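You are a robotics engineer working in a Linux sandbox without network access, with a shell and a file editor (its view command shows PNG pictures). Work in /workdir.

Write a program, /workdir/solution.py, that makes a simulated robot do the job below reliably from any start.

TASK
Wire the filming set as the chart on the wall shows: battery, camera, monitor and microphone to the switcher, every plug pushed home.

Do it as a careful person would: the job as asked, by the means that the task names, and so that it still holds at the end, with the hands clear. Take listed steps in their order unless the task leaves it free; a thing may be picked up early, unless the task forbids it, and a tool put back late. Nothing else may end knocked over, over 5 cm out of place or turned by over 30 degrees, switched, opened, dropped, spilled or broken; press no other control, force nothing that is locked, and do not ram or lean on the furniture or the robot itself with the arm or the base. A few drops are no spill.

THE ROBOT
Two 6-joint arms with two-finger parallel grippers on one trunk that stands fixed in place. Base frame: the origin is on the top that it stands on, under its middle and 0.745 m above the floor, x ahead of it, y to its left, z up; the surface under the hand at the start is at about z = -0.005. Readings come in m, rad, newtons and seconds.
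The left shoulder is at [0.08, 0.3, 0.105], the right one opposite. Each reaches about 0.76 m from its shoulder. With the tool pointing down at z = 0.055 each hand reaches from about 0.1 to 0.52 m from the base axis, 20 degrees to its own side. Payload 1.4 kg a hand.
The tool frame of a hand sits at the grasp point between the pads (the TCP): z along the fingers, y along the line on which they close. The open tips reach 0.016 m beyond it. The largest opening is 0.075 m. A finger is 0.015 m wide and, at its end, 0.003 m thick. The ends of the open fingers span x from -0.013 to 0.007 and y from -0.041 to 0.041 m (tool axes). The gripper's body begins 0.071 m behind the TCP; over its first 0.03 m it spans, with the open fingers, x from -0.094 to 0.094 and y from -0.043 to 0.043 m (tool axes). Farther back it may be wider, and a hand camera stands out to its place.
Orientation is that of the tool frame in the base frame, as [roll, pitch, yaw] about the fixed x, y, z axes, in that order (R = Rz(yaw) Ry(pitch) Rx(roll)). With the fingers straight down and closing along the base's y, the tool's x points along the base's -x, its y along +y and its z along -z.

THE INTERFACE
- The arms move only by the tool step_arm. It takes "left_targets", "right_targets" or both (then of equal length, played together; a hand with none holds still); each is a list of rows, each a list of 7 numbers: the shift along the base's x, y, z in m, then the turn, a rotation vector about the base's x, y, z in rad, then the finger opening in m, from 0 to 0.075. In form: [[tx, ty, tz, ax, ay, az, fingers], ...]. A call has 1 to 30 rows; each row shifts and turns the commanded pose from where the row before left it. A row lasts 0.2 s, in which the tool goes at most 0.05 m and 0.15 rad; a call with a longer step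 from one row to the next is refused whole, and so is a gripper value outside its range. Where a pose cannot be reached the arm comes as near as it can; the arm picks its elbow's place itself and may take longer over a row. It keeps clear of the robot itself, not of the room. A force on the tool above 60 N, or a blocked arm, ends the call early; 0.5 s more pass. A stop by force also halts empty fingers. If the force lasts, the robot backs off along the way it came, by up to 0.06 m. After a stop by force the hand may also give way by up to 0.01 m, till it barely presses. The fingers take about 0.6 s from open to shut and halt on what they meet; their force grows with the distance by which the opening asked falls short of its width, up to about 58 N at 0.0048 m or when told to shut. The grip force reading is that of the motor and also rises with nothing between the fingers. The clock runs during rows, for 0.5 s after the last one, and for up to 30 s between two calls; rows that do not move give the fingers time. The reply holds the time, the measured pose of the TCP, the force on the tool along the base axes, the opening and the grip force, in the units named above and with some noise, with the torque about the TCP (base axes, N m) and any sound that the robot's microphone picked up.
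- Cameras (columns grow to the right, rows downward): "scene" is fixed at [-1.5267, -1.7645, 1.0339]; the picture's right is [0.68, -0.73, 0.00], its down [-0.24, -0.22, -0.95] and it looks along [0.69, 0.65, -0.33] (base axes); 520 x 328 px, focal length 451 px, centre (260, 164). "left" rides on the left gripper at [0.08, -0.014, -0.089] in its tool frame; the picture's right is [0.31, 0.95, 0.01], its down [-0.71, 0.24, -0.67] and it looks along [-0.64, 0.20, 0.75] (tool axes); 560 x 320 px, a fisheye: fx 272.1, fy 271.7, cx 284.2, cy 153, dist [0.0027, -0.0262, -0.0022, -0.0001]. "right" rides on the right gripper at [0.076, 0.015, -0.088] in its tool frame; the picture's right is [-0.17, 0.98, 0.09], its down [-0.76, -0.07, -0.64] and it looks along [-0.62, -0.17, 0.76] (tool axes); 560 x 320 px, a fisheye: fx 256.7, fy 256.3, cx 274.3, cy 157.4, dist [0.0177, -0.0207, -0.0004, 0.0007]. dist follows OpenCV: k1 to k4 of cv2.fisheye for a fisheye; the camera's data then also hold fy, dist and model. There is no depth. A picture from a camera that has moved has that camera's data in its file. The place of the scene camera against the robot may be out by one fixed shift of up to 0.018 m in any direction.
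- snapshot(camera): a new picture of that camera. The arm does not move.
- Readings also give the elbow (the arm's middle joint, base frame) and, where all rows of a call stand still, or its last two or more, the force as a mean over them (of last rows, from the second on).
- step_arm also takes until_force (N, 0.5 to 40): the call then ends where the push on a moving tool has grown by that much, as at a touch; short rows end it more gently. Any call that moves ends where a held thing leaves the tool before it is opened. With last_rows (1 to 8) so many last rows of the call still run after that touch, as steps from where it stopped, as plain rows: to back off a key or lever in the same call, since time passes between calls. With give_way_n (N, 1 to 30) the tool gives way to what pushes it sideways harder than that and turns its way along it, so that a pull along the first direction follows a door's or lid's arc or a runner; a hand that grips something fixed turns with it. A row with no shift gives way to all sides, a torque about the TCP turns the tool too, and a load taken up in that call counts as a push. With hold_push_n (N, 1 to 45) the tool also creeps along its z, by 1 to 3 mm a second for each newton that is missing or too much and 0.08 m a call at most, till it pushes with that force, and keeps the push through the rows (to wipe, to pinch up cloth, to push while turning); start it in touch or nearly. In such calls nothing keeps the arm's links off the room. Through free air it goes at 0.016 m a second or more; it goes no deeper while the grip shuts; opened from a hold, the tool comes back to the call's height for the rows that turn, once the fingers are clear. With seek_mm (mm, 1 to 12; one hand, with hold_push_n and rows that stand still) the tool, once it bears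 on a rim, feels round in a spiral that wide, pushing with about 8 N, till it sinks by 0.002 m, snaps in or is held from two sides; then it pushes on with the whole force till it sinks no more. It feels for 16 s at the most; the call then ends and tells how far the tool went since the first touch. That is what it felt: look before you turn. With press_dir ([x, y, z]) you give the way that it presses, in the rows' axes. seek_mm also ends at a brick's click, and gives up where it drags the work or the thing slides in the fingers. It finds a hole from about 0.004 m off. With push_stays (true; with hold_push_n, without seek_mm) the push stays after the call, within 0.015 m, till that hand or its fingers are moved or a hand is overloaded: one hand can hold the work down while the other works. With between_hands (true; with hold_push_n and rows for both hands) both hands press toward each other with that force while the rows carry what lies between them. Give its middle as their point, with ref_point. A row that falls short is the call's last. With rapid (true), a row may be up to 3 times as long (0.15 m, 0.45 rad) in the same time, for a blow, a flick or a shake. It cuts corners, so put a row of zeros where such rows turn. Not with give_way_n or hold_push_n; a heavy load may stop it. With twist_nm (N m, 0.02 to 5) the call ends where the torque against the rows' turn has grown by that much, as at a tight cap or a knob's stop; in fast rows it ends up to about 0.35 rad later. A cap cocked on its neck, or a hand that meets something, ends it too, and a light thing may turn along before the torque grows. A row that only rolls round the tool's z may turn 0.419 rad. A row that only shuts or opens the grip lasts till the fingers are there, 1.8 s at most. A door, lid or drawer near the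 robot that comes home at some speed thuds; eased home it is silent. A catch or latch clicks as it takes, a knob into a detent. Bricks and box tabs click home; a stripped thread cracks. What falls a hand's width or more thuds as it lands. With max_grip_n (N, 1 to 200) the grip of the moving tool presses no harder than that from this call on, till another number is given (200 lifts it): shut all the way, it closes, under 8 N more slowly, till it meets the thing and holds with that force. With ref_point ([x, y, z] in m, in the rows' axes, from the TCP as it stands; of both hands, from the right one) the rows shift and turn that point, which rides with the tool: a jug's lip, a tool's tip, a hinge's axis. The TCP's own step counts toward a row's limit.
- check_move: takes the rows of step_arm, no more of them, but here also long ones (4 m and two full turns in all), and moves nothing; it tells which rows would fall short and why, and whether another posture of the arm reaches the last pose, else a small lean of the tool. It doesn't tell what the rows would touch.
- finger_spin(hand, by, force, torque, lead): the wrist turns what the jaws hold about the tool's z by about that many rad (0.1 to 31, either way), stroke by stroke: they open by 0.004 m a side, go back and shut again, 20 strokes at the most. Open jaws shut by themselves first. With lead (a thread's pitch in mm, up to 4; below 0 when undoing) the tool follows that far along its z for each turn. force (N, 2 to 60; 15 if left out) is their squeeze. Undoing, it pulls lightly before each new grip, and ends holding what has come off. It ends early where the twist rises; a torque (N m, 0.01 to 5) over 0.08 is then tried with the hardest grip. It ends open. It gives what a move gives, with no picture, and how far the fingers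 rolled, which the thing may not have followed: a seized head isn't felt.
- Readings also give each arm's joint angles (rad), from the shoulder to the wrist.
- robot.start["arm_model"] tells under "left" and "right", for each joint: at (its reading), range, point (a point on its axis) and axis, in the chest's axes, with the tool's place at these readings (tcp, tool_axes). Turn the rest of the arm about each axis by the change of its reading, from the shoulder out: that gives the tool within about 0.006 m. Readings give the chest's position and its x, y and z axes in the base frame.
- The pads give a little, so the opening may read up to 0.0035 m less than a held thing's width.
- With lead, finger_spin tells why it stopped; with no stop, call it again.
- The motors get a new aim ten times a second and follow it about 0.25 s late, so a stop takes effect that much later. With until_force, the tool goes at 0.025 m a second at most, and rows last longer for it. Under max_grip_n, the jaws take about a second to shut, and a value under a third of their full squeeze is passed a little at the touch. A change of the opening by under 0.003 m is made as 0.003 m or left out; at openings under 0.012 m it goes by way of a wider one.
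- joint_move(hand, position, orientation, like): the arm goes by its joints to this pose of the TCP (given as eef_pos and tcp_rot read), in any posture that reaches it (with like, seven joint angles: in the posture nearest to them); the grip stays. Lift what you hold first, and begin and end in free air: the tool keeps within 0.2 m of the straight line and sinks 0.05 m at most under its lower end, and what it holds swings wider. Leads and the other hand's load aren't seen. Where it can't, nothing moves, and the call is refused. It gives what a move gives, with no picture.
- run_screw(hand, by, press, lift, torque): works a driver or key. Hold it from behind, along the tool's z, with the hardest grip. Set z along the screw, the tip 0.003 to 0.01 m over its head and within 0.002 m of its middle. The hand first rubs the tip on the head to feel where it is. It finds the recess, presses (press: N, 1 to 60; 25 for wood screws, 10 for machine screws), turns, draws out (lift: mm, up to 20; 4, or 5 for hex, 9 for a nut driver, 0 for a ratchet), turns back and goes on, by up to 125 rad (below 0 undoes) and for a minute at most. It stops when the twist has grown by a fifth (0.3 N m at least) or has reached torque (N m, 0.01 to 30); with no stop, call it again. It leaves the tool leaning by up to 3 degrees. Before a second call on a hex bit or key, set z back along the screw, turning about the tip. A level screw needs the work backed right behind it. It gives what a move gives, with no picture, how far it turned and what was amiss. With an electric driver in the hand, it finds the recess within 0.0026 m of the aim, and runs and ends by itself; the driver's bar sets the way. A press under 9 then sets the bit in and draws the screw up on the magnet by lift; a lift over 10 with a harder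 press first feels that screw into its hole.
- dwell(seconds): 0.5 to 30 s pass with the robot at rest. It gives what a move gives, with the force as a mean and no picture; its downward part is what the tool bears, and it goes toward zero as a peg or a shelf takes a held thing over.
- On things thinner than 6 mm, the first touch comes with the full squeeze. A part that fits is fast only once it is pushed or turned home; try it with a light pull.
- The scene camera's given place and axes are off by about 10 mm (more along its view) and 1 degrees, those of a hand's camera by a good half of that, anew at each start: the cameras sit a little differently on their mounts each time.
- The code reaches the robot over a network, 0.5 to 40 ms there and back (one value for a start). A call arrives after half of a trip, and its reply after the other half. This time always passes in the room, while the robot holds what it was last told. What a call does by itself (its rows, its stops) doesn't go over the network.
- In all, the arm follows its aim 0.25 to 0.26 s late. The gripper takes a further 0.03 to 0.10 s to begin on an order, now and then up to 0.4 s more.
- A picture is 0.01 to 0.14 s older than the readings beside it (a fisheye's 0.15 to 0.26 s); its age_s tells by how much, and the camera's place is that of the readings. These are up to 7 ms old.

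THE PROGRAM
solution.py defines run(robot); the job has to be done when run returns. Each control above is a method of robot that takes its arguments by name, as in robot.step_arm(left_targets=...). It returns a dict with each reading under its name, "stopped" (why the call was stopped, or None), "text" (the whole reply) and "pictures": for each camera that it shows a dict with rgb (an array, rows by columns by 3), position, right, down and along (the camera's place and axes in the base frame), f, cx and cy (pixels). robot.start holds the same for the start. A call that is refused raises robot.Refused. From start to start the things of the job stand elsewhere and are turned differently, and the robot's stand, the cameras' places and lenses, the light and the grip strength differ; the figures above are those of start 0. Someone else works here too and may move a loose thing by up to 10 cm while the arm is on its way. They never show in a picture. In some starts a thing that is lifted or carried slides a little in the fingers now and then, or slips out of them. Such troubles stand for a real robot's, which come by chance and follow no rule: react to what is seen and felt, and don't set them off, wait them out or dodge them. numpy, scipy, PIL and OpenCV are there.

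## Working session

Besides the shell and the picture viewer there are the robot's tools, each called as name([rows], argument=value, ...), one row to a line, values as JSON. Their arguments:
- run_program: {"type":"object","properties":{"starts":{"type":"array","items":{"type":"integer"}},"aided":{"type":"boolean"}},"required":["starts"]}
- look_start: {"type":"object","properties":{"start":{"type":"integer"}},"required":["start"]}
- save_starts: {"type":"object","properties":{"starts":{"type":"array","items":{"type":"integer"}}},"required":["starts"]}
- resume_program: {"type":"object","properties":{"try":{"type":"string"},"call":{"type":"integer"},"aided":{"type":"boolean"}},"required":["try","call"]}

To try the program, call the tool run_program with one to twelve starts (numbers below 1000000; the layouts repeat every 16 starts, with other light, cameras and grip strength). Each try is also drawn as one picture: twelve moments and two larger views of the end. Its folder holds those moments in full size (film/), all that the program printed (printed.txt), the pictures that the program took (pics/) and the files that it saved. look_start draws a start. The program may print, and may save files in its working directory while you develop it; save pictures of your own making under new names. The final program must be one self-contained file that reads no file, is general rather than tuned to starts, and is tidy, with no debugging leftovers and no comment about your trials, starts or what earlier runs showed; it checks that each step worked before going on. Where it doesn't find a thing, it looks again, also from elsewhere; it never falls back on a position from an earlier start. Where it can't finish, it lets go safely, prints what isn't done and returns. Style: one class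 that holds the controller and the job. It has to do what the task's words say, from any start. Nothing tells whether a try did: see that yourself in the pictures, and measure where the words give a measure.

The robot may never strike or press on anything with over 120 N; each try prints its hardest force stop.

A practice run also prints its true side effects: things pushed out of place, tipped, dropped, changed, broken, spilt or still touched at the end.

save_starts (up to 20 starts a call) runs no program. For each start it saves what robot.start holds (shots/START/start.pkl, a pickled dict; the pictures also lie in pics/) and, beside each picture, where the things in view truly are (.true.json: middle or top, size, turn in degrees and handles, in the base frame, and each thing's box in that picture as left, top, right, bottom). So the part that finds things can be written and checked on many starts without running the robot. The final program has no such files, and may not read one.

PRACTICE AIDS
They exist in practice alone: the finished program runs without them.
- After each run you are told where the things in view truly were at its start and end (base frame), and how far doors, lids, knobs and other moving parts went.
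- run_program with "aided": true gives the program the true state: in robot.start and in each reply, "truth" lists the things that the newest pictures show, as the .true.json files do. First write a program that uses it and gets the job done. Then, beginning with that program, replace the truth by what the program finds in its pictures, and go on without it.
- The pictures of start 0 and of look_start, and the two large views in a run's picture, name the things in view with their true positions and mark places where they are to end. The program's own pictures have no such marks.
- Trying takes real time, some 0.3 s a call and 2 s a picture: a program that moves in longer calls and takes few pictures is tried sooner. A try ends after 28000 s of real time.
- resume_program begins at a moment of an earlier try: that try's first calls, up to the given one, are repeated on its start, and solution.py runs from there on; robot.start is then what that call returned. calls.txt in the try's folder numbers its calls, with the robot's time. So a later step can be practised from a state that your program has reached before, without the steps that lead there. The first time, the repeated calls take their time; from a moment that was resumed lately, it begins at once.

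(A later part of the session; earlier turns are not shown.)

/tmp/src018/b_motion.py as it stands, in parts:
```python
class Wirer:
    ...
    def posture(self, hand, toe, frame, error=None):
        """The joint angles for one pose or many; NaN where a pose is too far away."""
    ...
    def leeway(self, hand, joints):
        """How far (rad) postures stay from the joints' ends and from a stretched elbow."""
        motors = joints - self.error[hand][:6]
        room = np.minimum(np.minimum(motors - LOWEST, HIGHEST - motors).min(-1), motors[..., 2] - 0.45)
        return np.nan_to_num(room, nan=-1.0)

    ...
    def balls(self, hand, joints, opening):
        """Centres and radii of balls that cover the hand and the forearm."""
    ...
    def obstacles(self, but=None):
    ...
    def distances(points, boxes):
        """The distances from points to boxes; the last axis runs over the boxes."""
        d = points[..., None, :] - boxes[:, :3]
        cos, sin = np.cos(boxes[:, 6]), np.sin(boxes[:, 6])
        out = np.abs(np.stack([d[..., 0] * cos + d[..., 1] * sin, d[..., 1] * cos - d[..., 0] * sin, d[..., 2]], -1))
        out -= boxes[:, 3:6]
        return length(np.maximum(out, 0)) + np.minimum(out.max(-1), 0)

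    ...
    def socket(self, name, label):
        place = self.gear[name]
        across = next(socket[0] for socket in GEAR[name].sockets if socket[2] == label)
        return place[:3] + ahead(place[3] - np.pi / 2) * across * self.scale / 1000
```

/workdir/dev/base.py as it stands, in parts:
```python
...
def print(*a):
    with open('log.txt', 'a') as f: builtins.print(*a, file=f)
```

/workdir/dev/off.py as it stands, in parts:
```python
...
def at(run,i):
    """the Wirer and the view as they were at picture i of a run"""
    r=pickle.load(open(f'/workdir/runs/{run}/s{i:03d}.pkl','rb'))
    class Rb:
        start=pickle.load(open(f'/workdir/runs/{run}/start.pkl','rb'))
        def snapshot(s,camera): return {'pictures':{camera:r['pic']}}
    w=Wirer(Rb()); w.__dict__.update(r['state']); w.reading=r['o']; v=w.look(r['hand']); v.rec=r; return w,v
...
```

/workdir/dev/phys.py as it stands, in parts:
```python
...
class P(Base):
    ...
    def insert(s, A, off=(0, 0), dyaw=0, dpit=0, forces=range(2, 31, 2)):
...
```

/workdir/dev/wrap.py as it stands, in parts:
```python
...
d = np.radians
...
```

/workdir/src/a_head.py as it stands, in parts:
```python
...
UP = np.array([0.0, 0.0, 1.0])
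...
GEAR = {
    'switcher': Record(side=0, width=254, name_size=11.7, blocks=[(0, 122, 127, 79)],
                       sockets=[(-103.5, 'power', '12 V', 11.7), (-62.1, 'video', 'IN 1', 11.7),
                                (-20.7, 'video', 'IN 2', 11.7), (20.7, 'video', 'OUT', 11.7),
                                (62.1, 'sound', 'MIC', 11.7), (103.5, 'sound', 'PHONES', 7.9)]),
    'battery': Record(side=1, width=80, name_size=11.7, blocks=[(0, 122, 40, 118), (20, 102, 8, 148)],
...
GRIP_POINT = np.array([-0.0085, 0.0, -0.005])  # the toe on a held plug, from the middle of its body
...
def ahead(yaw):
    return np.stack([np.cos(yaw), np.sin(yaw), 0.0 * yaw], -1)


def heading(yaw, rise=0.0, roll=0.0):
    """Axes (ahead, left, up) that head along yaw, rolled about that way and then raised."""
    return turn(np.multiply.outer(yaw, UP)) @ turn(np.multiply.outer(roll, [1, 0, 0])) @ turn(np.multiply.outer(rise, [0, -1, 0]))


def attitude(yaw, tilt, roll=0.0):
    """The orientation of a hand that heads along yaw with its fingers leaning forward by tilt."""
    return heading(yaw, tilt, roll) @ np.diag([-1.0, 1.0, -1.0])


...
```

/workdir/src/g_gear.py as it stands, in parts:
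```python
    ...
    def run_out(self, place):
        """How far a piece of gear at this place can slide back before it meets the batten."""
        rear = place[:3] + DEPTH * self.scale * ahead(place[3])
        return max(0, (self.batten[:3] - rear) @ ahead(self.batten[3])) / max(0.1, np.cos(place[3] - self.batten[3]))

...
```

run_program(starts=[4,5,7,8,9,13,15], aided=true)

```text
start 4: the program ran to its end; ended at 194 s after 92 calls; force stops 0; side effects: none; picture: runs/021_start4/film.png
truly, at the start (base frame, m): yellow lead middle [0.137, 0.085, -0.002]; yellow plug middle [0.224, 0.289, 0.002], turned -22.0 degrees; yellow plug middle [0.158, -0.132, 0.002], turned -152.0 degrees; red lead middle [0.299, 0.082, -0.002]; red plug middle [0.345, 0.297, 0.001], turned -1.0 degrees; red plug middle [0.224, -0.125, 0.001], turned 152.0 degrees; white lead middle [0.249, -0.129, -0.001]; white plug middle [0.257, -0.349, 0.002], turned 177.0 degrees; blue lead middle [0.317, 0.0, -0.002]; blue plug middle [0.416, 0.181, 0.001], turned -49.0 degrees; blue plug middle [0.32, -0.213, 0.001], turned -168.0 degrees; battery middle [0.47, 0.348, 0.069], turned -147.0 degrees; microphone middle [0.375, -0.394, 0.099], turned -95.0 degrees; monitor middle [0.44, -0.258, 0.092], turned -100.0 degrees; camera middle [0.506, 0.182, 0.068], turned -90.0 degrees; small fountain tier middle [0.38, 0.447, 0.01], turned -59.0 degrees
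truly, at the end (base frame, m): yellow lead middle [0.137, 0.085, -0.002]; yellow plug middle [0.224, 0.289, 0.002], turned -22.0 degrees; red lead middle [0.299, 0.082, -0.002]; red plug middle [0.345, 0.297, 0.001], turned -1.0 degrees; white lead middle [0.249, -0.129, -0.001]; white plug middle [0.257, -0.349, 0.002], turned 177.0 degrees; blue lead middle [0.317, 0.001, -0.002]; blue plug middle [0.412, 0.186, 0.002], turned -45.0 degrees; blue plug middle [0.319, -0.213, 0.001], turned -168.0 degrees; battery middle [0.502, 0.273, 0.069], turned -100.0 degrees; camera middle [0.488, 0.156, 0.073], turned -99.0 degrees; small fountain tier middle [0.38, 0.447, 0.01], turned -59.0 degrees; microphone middle [0.375, -0.394, 0.099], turned -95.0 degrees; fountain crown middle [0.502, 0.491, 0.009], turned -145.0 degrees; monitor middle [0.44, -0.258, 0.092], turned -100.0 degrees; switcher middle [0.477, -0.042, 0.034], turned -100.0 degrees

start 5: the program ran to its end; ended at 180 s after 88 calls; force stops 0; side effects: none; picture: runs/021_start5/film.png
truly, at the start (base frame, m): yellow lead middle [0.213, 0.098, -0.007]; yellow plug middle [0.2, 0.325, -0.003], turned -3.0 degrees; yellow plug middle [0.267, -0.126, -0.003], turned -166.0 degrees; red lead middle [0.271, 0.198, -0.007]; red plug middle [0.238, 0.409, -0.004], turned -19.0 degrees; red plug middle [0.28, -0.021, -0.004], turned -174.0 degrees; white lead middle [0.327, 0.05, -0.007]; white plug middle [0.306, 0.268, -0.003], turned 2.0 degrees; white plug middle [0.338, -0.169, -0.003], turned 177.0 degrees; blue lead middle [0.339, 0.13, -0.006]; blue plug middle [0.317, 0.337, -0.004], turned -25.0 degrees; blue plug middle [0.404, -0.081, -0.004], turned -172.0 degrees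; microphone middle [0.513, -0.226, 0.096], turned -111.0 degrees; switcher middle [0.497, 0.153, 0.03], turned -83.0 degrees; camera middle [0.449, 0.358, 0.064], turned -90.0 degrees; monitor middle [0.523, -0.07, 0.088], turned -83.0 degrees
truly, at the end (base frame, m): yellow lead middle [0.213, 0.098, -0.007]; yellow plug middle [0.2, 0.325, -0.003], turned -3.0 degrees; yellow plug middle [0.267, -0.126, -0.003], turned -166.0 degrees; red lead middle [0.271, 0.198, -0.007]; red plug middle [0.238, 0.409, -0.004], turned -19.0 degrees; red plug middle [0.28, -0.021, -0.004], turned -174.0 degrees; white lead middle [0.327, 0.05, -0.007]; white plug middle [0.306, 0.268, -0.003], turned 2.0 degrees; white plug middle [0.338, -0.169, -0.003], turned 177.0 degrees; blue lead middle [0.339, 0.13, -0.006]; blue plug middle [0.317, 0.337, -0.004], turned -25.0 degrees; blue plug middle [0.404, -0.081, -0.004], turned -172.0 degrees; microphone middle [0.508, -0.225, 0.096], turned -84.0 degrees; monitor middle [0.523, -0.07, 0.088], turned -83.0 degrees; small fountain tier middle [0.272, 0.585, 0.005], turned -128.0 degrees; camera middle [0.449, 0.358, 0.064], turned -90.0 degrees

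start 7: the program ran to its end; ended at 178 s after 86 calls; force stops 0; side effects: none; picture: runs/021_start7/film.png
truly, at the start (base frame, m): yellow lead middle [0.196, -0.007, 0.0]; yellow plug middle [0.148, -0.226, 0.004], turned -179.0 degrees; red lead middle [0.346, -0.012, 0.001]; red plug middle [0.289, 0.153, 0.004], turned -15.0 degrees; red plug middle [0.408, -0.2, 0.004], turned 165.0 degrees; white lead middle [0.282, -0.136, 0.001]; white plug middle [0.308, 0.078, 0.005], turned -17.0 degrees; white plug middle [0.294, -0.356, 0.004], turned -178.0 degrees; blue lead middle [0.328, -0.023, 0.002]; blue plug middle [0.336, 0.179, 0.004], turned 21.0 degrees; blue plug middle [0.33, -0.239, 0.004], turned -170.0 degrees; battery middle [0.41, 0.288, 0.071], turned -85.0 degrees; monitor middle [0.507, -0.263, 0.094], turned -87.0 degrees; camera middle [0.471, 0.163, 0.07], turned -93.0 degrees; small fountain tier middle [0.345, 0.403, 0.013], turned -98.0 degrees; microphone middle [0.463, -0.446, 0.102], turned -44.0 degrees
truly, at the end (base frame, m): yellow lead middle [0.196, -0.007, 0.0]; yellow plug middle [0.181, 0.215, 0.004], turned 25.0 degrees; yellow plug middle [0.148, -0.226, 0.004], turned -179.0 degrees; red lead middle [0.346, -0.012, 0.001]; red plug middle [0.289, 0.153, 0.004], turned -15.0 degrees; red plug middle [0.408, -0.2, 0.004], turned 165.0 degrees; white lead middle [0.282, -0.136, 0.001]; white plug middle [0.308, 0.078, 0.005], turned -17.0 degrees; white plug middle [0.294, -0.356, 0.004], turned -178.0 degrees; blue lead middle [0.328, -0.023, 0.002]; blue plug middle [0.336, 0.179, 0.004], turned 21.0 degrees; blue plug middle [0.33, -0.239, 0.004], turned -170.0 degrees; microphone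 middle [0.461, -0.446, 0.102], turned -47.0 degrees; small fountain tier middle [0.345, 0.403, 0.013], turned -98.0 degrees; monitor middle [0.507, -0.263, 0.094], turned -87.0 degrees; large fountain tier middle [0.238, 0.599, 0.016], turned -34.0 degrees

start 8: the program ran to its end; ended at 231 s after 114 calls; force stops 0; side effects: none; picture: runs/021_start8/film.png
truly, at the start (base frame, m): yellow lead middle [0.248, -0.018, -0.003]; yellow plug middle [0.173, 0.2, 0.001], turned 24.0 degrees; yellow plug middle [0.272, -0.245, 0.001], turned 176.0 degrees; red lead middle [0.289, 0.04, -0.002]; red plug middle [0.259, 0.255, 0.0], turned 12.0 degrees; red plug middle [0.237, -0.162, 0.001], turned 149.0 degrees; white lead middle [0.305, -0.046, 0.0]; white plug middle [0.352, 0.168, 0.001], turned -20.0 degrees; white plug middle [0.309, -0.265, 0.001], turned 178.0 degrees; blue lead middle [0.359, 0.075, -0.003]; blue plug middle [0.313, 0.28, 0.0], turned 44.0 degrees; blue plug middle [0.391, -0.142, 0.0], turned -162.0 degrees; camera middle [0.439, 0.31, 0.07], turned -48.0 degrees; microphone middle [0.443, -0.328, 0.102], turned -147.0 degrees; battery middle [0.412, 0.442, 0.071], turned -52.0 degrees; monitor middle [0.487, -0.171, 0.094], turned -86.0 degrees
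truly, at the end (base frame, m): yellow lead middle [0.248, -0.018, -0.003]; yellow plug middle [0.173, 0.2, 0.001], turned 24.0 degrees; yellow plug middle [0.272, -0.245, 0.001], turned 176.0 degrees; red lead middle [0.289, 0.04, -0.002]; red plug middle [0.259, 0.255, 0.0], turned 12.0 degrees; red plug middle [0.237, -0.162, 0.001], turned 149.0 degrees; white lead middle [0.305, -0.046, 0.0]; white plug middle [0.352, 0.168, 0.001], turned -20.0 degrees; white plug middle [0.309, -0.265, 0.001], turned 178.0 degrees; blue lead middle [0.359, 0.075, -0.003]; blue plug middle [0.313, 0.28, 0.0], turned 44.0 degrees; blue plug middle [0.391, -0.142, 0.0], turned -162.0 degrees; microphone middle [0.462, -0.317, 0.102], turned -81.0 degrees; monitor middle [0.487, -0.171, 0.094], turned -86.0 degrees; small fountain tier middle [0.225, 0.513, 0.009], turned -138.0 degrees; battery middle [0.425, 0.362, 0.071], turned -85.0 degrees

start 9: the program ran to its end; ended at 187 s after 93 calls; force stops 0; side effects: none; picture: runs/021_start9/film.png
truly, at the start (base frame, m): yellow lead middle [0.141, -0.155, -0.005]; yellow plug middle [0.157, 0.066, -0.001], turned -22.0 degrees; yellow plug middle [0.145, -0.381, -0.001], turned 168.0 degrees; red lead middle [0.227, 0.109, -0.005]; red plug middle [0.272, 0.302, -0.001], turned -32.0 degrees; red plug middle [0.187, -0.077, -0.001], turned 117.0 degrees; white lead middle [0.263, -0.009, -0.005]; white plug middle [0.301, 0.207, -0.001], turned -12.0 degrees; white plug middle [0.251, -0.231, -0.001], turned 179.0 degrees; blue lead middle [0.319, -0.016, -0.005]; blue plug middle [0.404, 0.188, -0.001], turned -28.0 degrees; blue plug middle [0.273, -0.233, -0.001], turned 172.0 degrees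; battery middle [0.512, 0.287, 0.071], turned -65.0 degrees; monitor middle [0.392, -0.303, 0.095], turned -105.0 degrees; small fountain tier middle [0.448, 0.389, 0.008], turned -82.0 degrees; microphone middle [0.299, -0.421, 0.104], turned -157.0 degrees
truly, at the end (base frame, m): yellow lead middle [0.141, -0.155, -0.005]; yellow plug middle [0.157, 0.066, -0.001], turned -22.0 degrees; yellow plug middle [0.145, -0.381, -0.001], turned 168.0 degrees; red lead middle [0.227, 0.109, -0.005]; red plug middle [0.272, 0.302, -0.001], turned -32.0 degrees; red plug middle [0.187, -0.077, -0.001], turned 117.0 degrees; white lead middle [0.263, -0.009, -0.005]; white plug middle [0.301, 0.207, -0.001], turned -12.0 degrees; white plug middle [0.251, -0.231, -0.001], turned 179.0 degrees; blue lead middle [0.319, -0.016, -0.005]; blue plug middle [0.404, 0.188, -0.001], turned -28.0 degrees; blue plug middle [0.273, -0.233, -0.001], turned 172.0 degrees; microphone middle [0.328, -0.431, 0.104], turned -99.0 degrees; monitor middle [0.392, -0.303, 0.095], turned -105.0 degrees; small fountain tier middle [0.448, 0.389, 0.008], turned -82.0 degrees; large fountain tier middle [0.459, 0.529, 0.011], turned -130.0 degrees

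start 13: the program ran to its end; ended at 203 s after 102 calls; force stops 0; side effects: none; picture: runs/021_start13/film.png
truly, at the start (base frame, m): yellow lead middle [0.203, -0.178, -0.005]; yellow plug middle [0.136, 0.046, -0.001], turned 18.0 degrees; yellow plug middle [0.254, -0.404, -0.001], turned -165.0 degrees; red lead middle [0.217, -0.047, -0.004]; red plug middle [0.236, 0.174, -0.002], turned 2.0 degrees; red plug middle [0.181, -0.266, -0.002], turned 169.0 degrees; white lead middle [0.307, -0.021, -0.005]; white plug middle [0.33, 0.196, -0.001], turned 14.0 degrees; white plug middle [0.243, -0.232, -0.001], turned 166.0 degrees; blue lead middle [0.347, 0.059, -0.004]; blue plug middle [0.35, 0.263, -0.002], turned -47.0 degrees; blue plug middle [0.321, -0.147, -0.002], turned 141.0 degrees; battery middle [0.522, 0.318, 0.07], turned -130.0 degrees; monitor middle [0.431, -0.277, 0.095], turned -97.0 degrees; camera middle [0.502, 0.159, 0.069], turned -99.0 degrees; microphone middle [0.377, -0.451, 0.103], turned -158.0 degrees
truly, at the end (base frame, m): yellow lead middle [0.203, -0.178, -0.005]; yellow plug middle [0.136, 0.046, -0.001], turned 18.0 degrees; yellow plug middle [0.254, -0.404, -0.001], turned -165.0 degrees; red lead middle [0.217, -0.047, -0.004]; red plug middle [0.236, 0.174, -0.002], turned 2.0 degrees; red plug middle [0.181, -0.266, -0.002], turned 169.0 degrees; white lead middle [0.307, -0.021, -0.005]; white plug middle [0.33, 0.196, -0.001], turned 14.0 degrees; white plug middle [0.243, -0.232, -0.001], turned 166.0 degrees; blue lead middle [0.347, 0.059, -0.004]; blue plug middle [0.35, 0.263, -0.002], turned -47.0 degrees; blue plug middle [0.321, -0.147, -0.002], turned 141.0 degrees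; monitor middle [0.431, -0.277, 0.095], turned -97.0 degrees; microphone middle [0.386, -0.412, 0.103], turned -101.0 degrees; small fountain tier middle [0.34, 0.455, 0.007], turned -157.0 degrees; switcher middle [0.468, -0.042, 0.034], turned -98.0 degrees

start 15: the program ran to its end; ended at 195 s after 95 calls; force stops 0; side effects: none; picture: runs/021_start15/film.png
truly, at the start (base frame, m): yellow lead middle [0.112, -0.038, -0.004]; yellow plug middle [0.229, -0.218, 0.0], turned -130.0 degrees; red lead middle [0.236, 0.125, -0.004]; red plug middle [0.219, 0.346, -0.001], turned 4.0 degrees; red plug middle [0.252, -0.096, -0.001], turned -176.0 degrees; white lead middle [0.245, 0.02, -0.002]; white plug middle [0.268, 0.228, 0.0], turned -24.0 degrees; white plug middle [0.313, -0.187, 0.0], turned -149.0 degrees; blue lead middle [0.361, -0.058, -0.004]; blue plug middle [0.379, 0.155, -0.001], turned -20.0 degrees; blue plug middle [0.402, -0.272, -0.001], turned -179.0 degrees; battery middle [0.373, 0.344, 0.069], turned -21.0 degrees; camera middle [0.49, 0.238, 0.068], turned -94.0 degrees; monitor middle [0.495, -0.197, 0.092], turned -91.0 degrees; microphone middle [0.484, -0.379, 0.1], turned -105.0 degrees; small fountain tier middle [0.288, 0.488, 0.008], turned -88.0 degrees
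truly, at the end (base frame, m): yellow lead middle [0.112, -0.038, -0.004]; yellow plug middle [0.229, -0.218, 0.0], turned -130.0 degrees; red lead middle [0.236, 0.125, -0.004]; red plug middle [0.219, 0.346, -0.001], turned 4.0 degrees; red plug middle [0.252, -0.096, -0.001], turned -176.0 degrees; white lead middle [0.245, 0.02, -0.002]; white plug middle [0.268, 0.228, 0.0], turned -24.0 degrees; white plug middle [0.313, -0.187, 0.0], turned -149.0 degrees; blue lead middle [0.361, -0.058, -0.004]; blue plug middle [0.379, 0.155, -0.001], turned -20.0 degrees; blue plug middle [0.402, -0.272, -0.001], turned -179.0 degrees; microphone middle [0.461, -0.348, 0.1], turned -91.0 degrees; monitor middle [0.495, -0.197, 0.092], turned -91.0 degrees; small fountain tier middle [0.288, 0.488, 0.008], turned -88.0 degrees; battery middle [0.47, 0.354, 0.069], turned -90.0 degrees; switcher middle [0.497, 0.023, 0.033], turned -91.0 degrees
```

```bash
cd /workdir; for s in 4 5 7 8 9 13 15; do echo "== $s"; tail -n +2 runs/021_start$s/log.txt | sed "s/'//g" | cut -c1-230; done; cut -c1-150 runs/021_start4/push.txt; cut -c1-150 runs/021_start7/push.txt
```

```text
== 4
cal k 0.989 table -6.2 mic[316 -385]<-5> mon[380 -245]<-10> cam[445 183]<0> swi[416 -29]<-9> bat[438 400]<-56>
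23 [12 V, IN 2, OUT, MIC] [0.4 0.7] [0.4 0.7] [0.5 0.8] [0.6 0.9]
      ~ camera [506 182 0] [488 156 -9]
camera 54 [-133 223]<9> [-143 203]<0> [-151 207]<-0>  shut[57.8] True
      ~ battery [470 348 -57] [502 273 -10]
battery 75 [-174 436]<-47> [-143 322]<0> [-149 320]<-1>  shut[11.0] True
{microphone: [0, 0], monitor: [0, 3], camera: [2, 0], switcher: [3, 3], battery: [1, 0]}
END seated 0 calls 92 pics 30 t 194 real 213
== 5
cal k 1.007 table -11.5 mon[460 -77]<6> mic[455 -203]<-21> cam[386 356]<0> swi[434 144]<8> bat[411 445]<87>
21 [12 V, IN 2, OUT, MIC] [0.5 0.7] [0.5 0.8] [0.6 0.8] [0.7 0.9]
      ~ battery [414 509 88] [432 493 8]
battery 50 [-116 313]<80> [-145 353]<0> [-152 352]<0>  shut[11.2] True
      ~ microphone [513 -226 -21] [508 -225 6]
microphone 71 [-150 -336]<-28> [-145 -364]<0> [-161 -361]<-0>  shut[33.3] True
{monitor: [3, 3], microphone: [0, 3], camera: [1, 0], switcher: [3, 0], battery: [2, 0]}
END seated 0 calls 88 pics 27 t 180 real 187
== 7
cal k 0.986 table -3.2 bat[349 280]<5> mon[445 -266]<3> cam[409 164]<-3> swi[432 -47]<3> mic[419 -490]<44>
23 [12 V, IN 2, OUT, MIC] [0.4 0.8] [0.5 0.8] [0.5 0.8] [0.7 0.9]
      ~ battery [410 288 5] [454 291 3]
battery 54 [-190 337]<2> [-142 339]<0> [-144 334]<-0>  shut[10.9] True
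microphone 73 [-160 -436]<41> [-160 -436]<41> [-164 -433]<40>  shut[37.8] False
{battery: [2, 0], monitor: [0, 3], camera: [2, 0], switcher: [3, 3], microphone: [0, 3]}
END seated 0 calls 86 pics 30 t 178 real 196
== 8
cal k 1.024 table -7.2 mic[406 -273]<-56> mon[422 -174]<3> cam[392 267]<40> swi[409 44]<4> bat[363 402]<37>
23 [12 V, IN 2, OUT, MIC] [0.4 0.8] [0.5 0.8] [0.6 0.8] [0.7 0.9]
      ~ camera [439 310 42] [423 250 5]
camera 54 [-131 233]<36> [-147 210]<0> [-162 213]<0>  shut[60.0] True
      ~ battery [412 442 38] [425 362 5]
battery 75 [-150 371]<33> [-147 325]<0> [-156 324]<0>  shut[11.3] True
      ~ microphone [443 -328 -57] [462 -317 9]
microphone 95 [-154 -306]<-60> [-147 -360]<0> [-167 -359]<5>  shut[34.2] True
{microphone: [0, 3], monitor: [0, 3], camera: [1, 0], switcher: [3, 3], battery: [1, 0]}
END seated 0 calls 114 pics 33 t 231 real 245
== 9
cal k 1.053 table -9.2 cam[415 137]<-10> mon[328 -284]<-15> mic[274 -360]<-67> swi[384 -72]<-15> bat[450 258]<24>
22 [12 V, IN 2, OUT, MIC] [0.4 0.8] [0.5 0.8] [0.5 0.9] [0.7 0.9]
      ~ battery [512 287 25] [500 236 -13]
battery 52 [-145 350]<38> [-151 339]<0> [-159 337]<0>  shut[11.8] True
      ~ microphone [299 -421 -67] [328 -431 -9]
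    NO TRAVEL #27 right [291 -442 230] [171 -295 144] <27 -34 118 99 -28 98> at [291 -442 230] look_at
microphone 73 [-169 -292]<-53> [-151 -354]<0> [-168 -348]<6>  shut[35.3] True
{camera: [1, 0], monitor: [0, 3], microphone: [0, 3], switcher: [3, 3], battery: [1, 0]}
END seated 0 calls 93 pics 28 t 187 real 200
== 13
cal k 1.053 table -8.3 cam[436 169]<-10> mon[367 -266]<-8> swi[403 -32]<-8> mic[352 -388]<-67> bat[470 359]<-39>
26 [12 V, IN 2, OUT, MIC] [0.4 0.8] [0.5 0.8] [0.5 0.9] [0.7 0.9]
      ~ battery [522 318 -40] [496 274 -9]
battery 60 [-136 407]<-30> [-150 325]<0> [-161 320]<-0>  shut[11.7] True
      ~ microphone [377 -451 -68] [386 -412 -11]
microphone 81 [-134 -349]<-57> [-150 -363]<0> [-162 -362]<-2>  shut[34.3] True
{camera: [1, 0], monitor: [0, 3], switcher: [3, 3], microphone: [0, 0], battery: [1, 0]}
END seated 0 calls 102 pics 32 t 203 real 215
== 15
cal k 1.020 table -7.7 mic[424 -362]<-15> mon[432 -196]<-1> bat[350 286]<68> cam[426 242]<-4> swi[434 24]<-0>
22 [12 V, IN 2, OUT, MIC] [0.4 0.8] [0.5 0.8] [0.5 0.8] [0.7 0.9]
      ~ battery [373 344 69] [470 354 0]
battery 52 [-211 269]<68> [-146 337]<0> [-154 336]<1>  shut[11.2] True
      ~ microphone [484 -379 -15] [461 -348 -1]
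microphone 75 [-134 -378]<-15> [-146 -364]<0> [-161 -360]<-0>  shut[33.3] True
{microphone: [0, 3], monitor: [0, 3], battery: [1, 0], camera: [1, 0], switcher: [3, 3]}
END seated 0 calls 95 pics 28 t 195 real 203
camera 4.0 True [-4.3 -0.5 -3.3] <0 1 -0> [ 1. -0. -9.] ('[502.0 182.0 69.0]', -90.0, 1, '[-5.0 143.0]')
camera 6.0 True [-4.2 -0.3 -2.7] <0 1 -0> [ 1. -1. -9.] ('[501.0 182.0 69.0]', -90.0, 1, '[-5.0 143.0]')
camera 8.0 True [-5.3 -0.5 -1.9] <0 1 -0> [  2.  -0. -11.] ('[500.0 183.0 69.0]', -90.0, 1, '[-5.0 144.0]')
camera 10.0 True [-6.1 -0.1 -1.2] <0 2 -0> [  0.   0. -13.] ('[498.0 183.0 69.0]', -90.0, 2, '[-5.0 144.0]')
camera 12.0 True [-7.4 -0.2 -0.9] <0 2 -0> [  0.   1. -12.] ('[497.0 183.0 70.0]', -90.0, 2, '[-5.0 144.0]')
camera 12.0 True [-8.7 2.4 -1.2] <0 2 -0> [  1.  -0. -13.] ('[482.0 158.0 78.0]', -99.0, 2, '[3.0 153.0]')
camera 0.0 True [-1.9 0.6 6.0] <0 -0 -0> [-5.  2.  9.] ('[487.0 155.0 73.0]', -100.0, 5, '[-6.0 151.0]')
camera 0.0 True [0.2 -0.3 0.7] <0 -0 -0> [ 0. -0.  3.] ('[488.0 155.0 73.0]', -100.0, 5, '[-6.0 151.0]')
battery 4.0 True [-2.0 1.7 -3.4] <0 1 -1> [ -1.  -1. -11.] ('[467.0 350.0 70.0]', -147.0, 1, '[-5.0 144.0]')
battery 6.0 True [-3.0 1.4 -2.8] <0 1 -0> [ -1.  -1. -11.] ('[466.0 350.0 70.0]', -147.0, 1, '[-5.0 145.0]')
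battery 8.0 True [-3.3 1.1 -2.6] <0 1 -0> [ -0.  -0. -11.] ('[466.0 350.0 70.0]', -147.0, 1, '[-5.0 145.0]')
battery 10.0 True [-2.2 2.1 -0.5] <1 1 -0> [ -1.  -0. -12.] ('[467.0 352.0 72.0]', -147.0, 1, '[-3.0 147.0]')
battery 10.0 True [-5.3 0.6 -0.6] <-0 1 -1> [ -0.  -0. -12.] ('[502.0 274.0 81.0]', -100.0, 1, '[6.0 157.0]')
battery 0.0 True [-6.8 0.9 -1.0] <-0 1 -1> [-8. -0.  9.] ('[502.0 273.0 69.0]', -100.0, 0, '[-5.0 144.0]')
battery 0.0 True [-1.4 0.1 0.2] <-0 -0 -0> [-3.  0.  2.] ('[502.0 273.0 69.0]', -100.0, 0, '[-5.0 143.0]')
battery 4.0 True [-0.5 0.7 -3.6] <0 1 0> [  2.  -0. -12.] ('[410.0 288.0 72.0]', -85.0, 0, '[-2.0 146.0]')
battery 6.0 True [-2.5 0.4 -2.7] <0 1 0> [ -0.   0. -14.] ('[407.0 288.0 72.0]', -85.0, 1, '[-2.0 147.0]')
battery 8.0 True [-3.5 0.7 -2.5] <0 1 -0> [ -0.  -0. -14.] ('[406.0 288.0 72.0]', -85.0, 1, '[-2.0 147.0]')
battery 10.0 True [-3.4 0.4 -1.4] <-0 1 -0> [  1.  -0. -17.] ('[406.0 288.0 73.0]', -85.0, 1, '[-1.0 148.0]')
battery 12.0 True [-2.1 0.4 0.2] <0 1 -0> [ -0.   0. -18.] ('[407.0 288.0 75.0]', -85.0, 1, '[1.0 149.0]')
battery 12.0 True [-3.5 -0.1 0.8] <0 1 0> [ -1.   0. -17.] ('[453.0 290.0 86.0]', -87.0, 0, '[12.0 160.0]')
battery 0.0 True [-3.7 0.3 0.2] <0 1 -0> [-2. -1.  0.] ('[454.0 291.0 72.0]', -87.0, 0, '[-2.0 146.0]')
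battery 0.0 True [-0.9 0.5 0.2] <0 1 0> [-3. -2. -5.] ('[454.0 291.0 71.0]', -87.0, 0, '[-2.0 145.0]')
microphone 0.0 True [-1.3 1.2 1.2] <1 0 -0> [-2. -0. -2.] ('[460.0 -442.0 104.0]', -47.0, 2, '[-3.0 210.0]')
```

```bash
cd /workdir; cat > /tmp/t.py <<'EOF'
import sys; sys.path.insert(0,'/workdir/dev')
from off import *
np.set_printoptions(precision=0)
for run,i,n,h in (('021_start4',29,'microphone','right'),('021_start13',31,'microphone','right'),('021_start13',31,'camera','left'),('021_start13',31,'battery','left')):
    w,v=at(run,i); s=(n,GEAR[n].sockets[0][2]); yaw=w.gear[n][3]; home=w.socket(*s)+heading(yaw)@(GRIP_POINT-[.0135,0,0]); T=d([27,32,37,43,50]); F=attitude(yaw,T)
    print(run,n,'runout %.0f'%(w.run_out(w.gear[n])*1e3))
    for st in (0,.04*UP-.05*ahead(yaw)):
        q=w.posture(h,home+st,F); c,r=w.balls(h,q,.023); D=w.distances(c,w.obstacles())-r[:,None]
        print('  lee',np.degrees(w.leeway(h,q)),'gap',D.min((1,2))*1e3,[tuple(map(int,np.unravel_index(x.argmin(),x.shape))) for x in D],np.degrees(q[2]))
EOF
python /tmp/t.py
```

```text
Traceback (most recent call last):
  File "/tmp/t.py", line 6, in <module>
    print(run,n,'runout %.0f'%(w.run_out(w.gear[n])*1e3))
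                               ~~~~~~~~~^^^^^^^^^^^
  File "<string>", line 1156, in run_out
AttributeError: 'Wirer' object has no attribute 'batten'
```

```bash
cd /workdir; sed -i "s/,'runout %.0f'%(w.run_out(w.gear\[n\])\*1e3)//" /tmp/t.py; python /tmp/t.py
```

```text
021_start4 microphone
  lee [35. 31. 26. 21. 15.] gap [-2.  6.  9. 11. 12.] [(10, 7), (10, 7), (3, 6), (1, 6), (12, 6)] [-27. -28. 148.  25.  13. -18.]
  lee [37. 34. 30. 26. 21.] gap [-2. -5. -7. -7. -8.] [(32, 5), (32, 5), (32, 5), (32, 5), (32, 5)] [-35. -42. 144.  45.  17. -25.]
021_start13 microphone
  lee [37. 32. 28. 22. 16.] gap [-1.  7.  9. 11. 12.] [(10, 13), (14, 12), (3, 12), (1, 12), (1, 12)] [-27. -26. 148.  22.  11. -15.]
  lee [38. 35. 31. 26. 21.] gap [15. 10.  6.  3.  1.] [(32, 5), (32, 5), (32, 5), (32, 5), (32, 5)] [-34. -41. 145.  42.  15. -20.]
021_start13 camera
  lee [60. 54. 48. 42. 34.] gap [-10.  -7.  -2.   8.  12.] [(20, 7), (10, 7), (21, 7), (10, 7), (1, 6)] [-22.   3. 126.  14.   8. -10.]
  lee [51. 51. 45. 39. 31.] gap [42. 50. 56. 60. 62.] [(9, 7), (9, 7), (17, 7), (5, 14), (1, 7)] [-25. -11. 129.  26.   9. -12.]
021_start13 battery
  lee [54. 48. 43. 36. 28.] gap [-14.  -7.   1.  10.  12.] [(9, 14), (20, 14), (9, 14), (9, 14), (12, 14)] [ -2.  -3. 132.  14.  -5.   7.]
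  lee [50. 46. 40. 34. 27.] gap [47. 53. 58. 61. 62.] [(6, 14), (6, 14), (5, 14), (12, 14), (1, 14)] [  0. -18. 134.  27.  -6.   8.]
```

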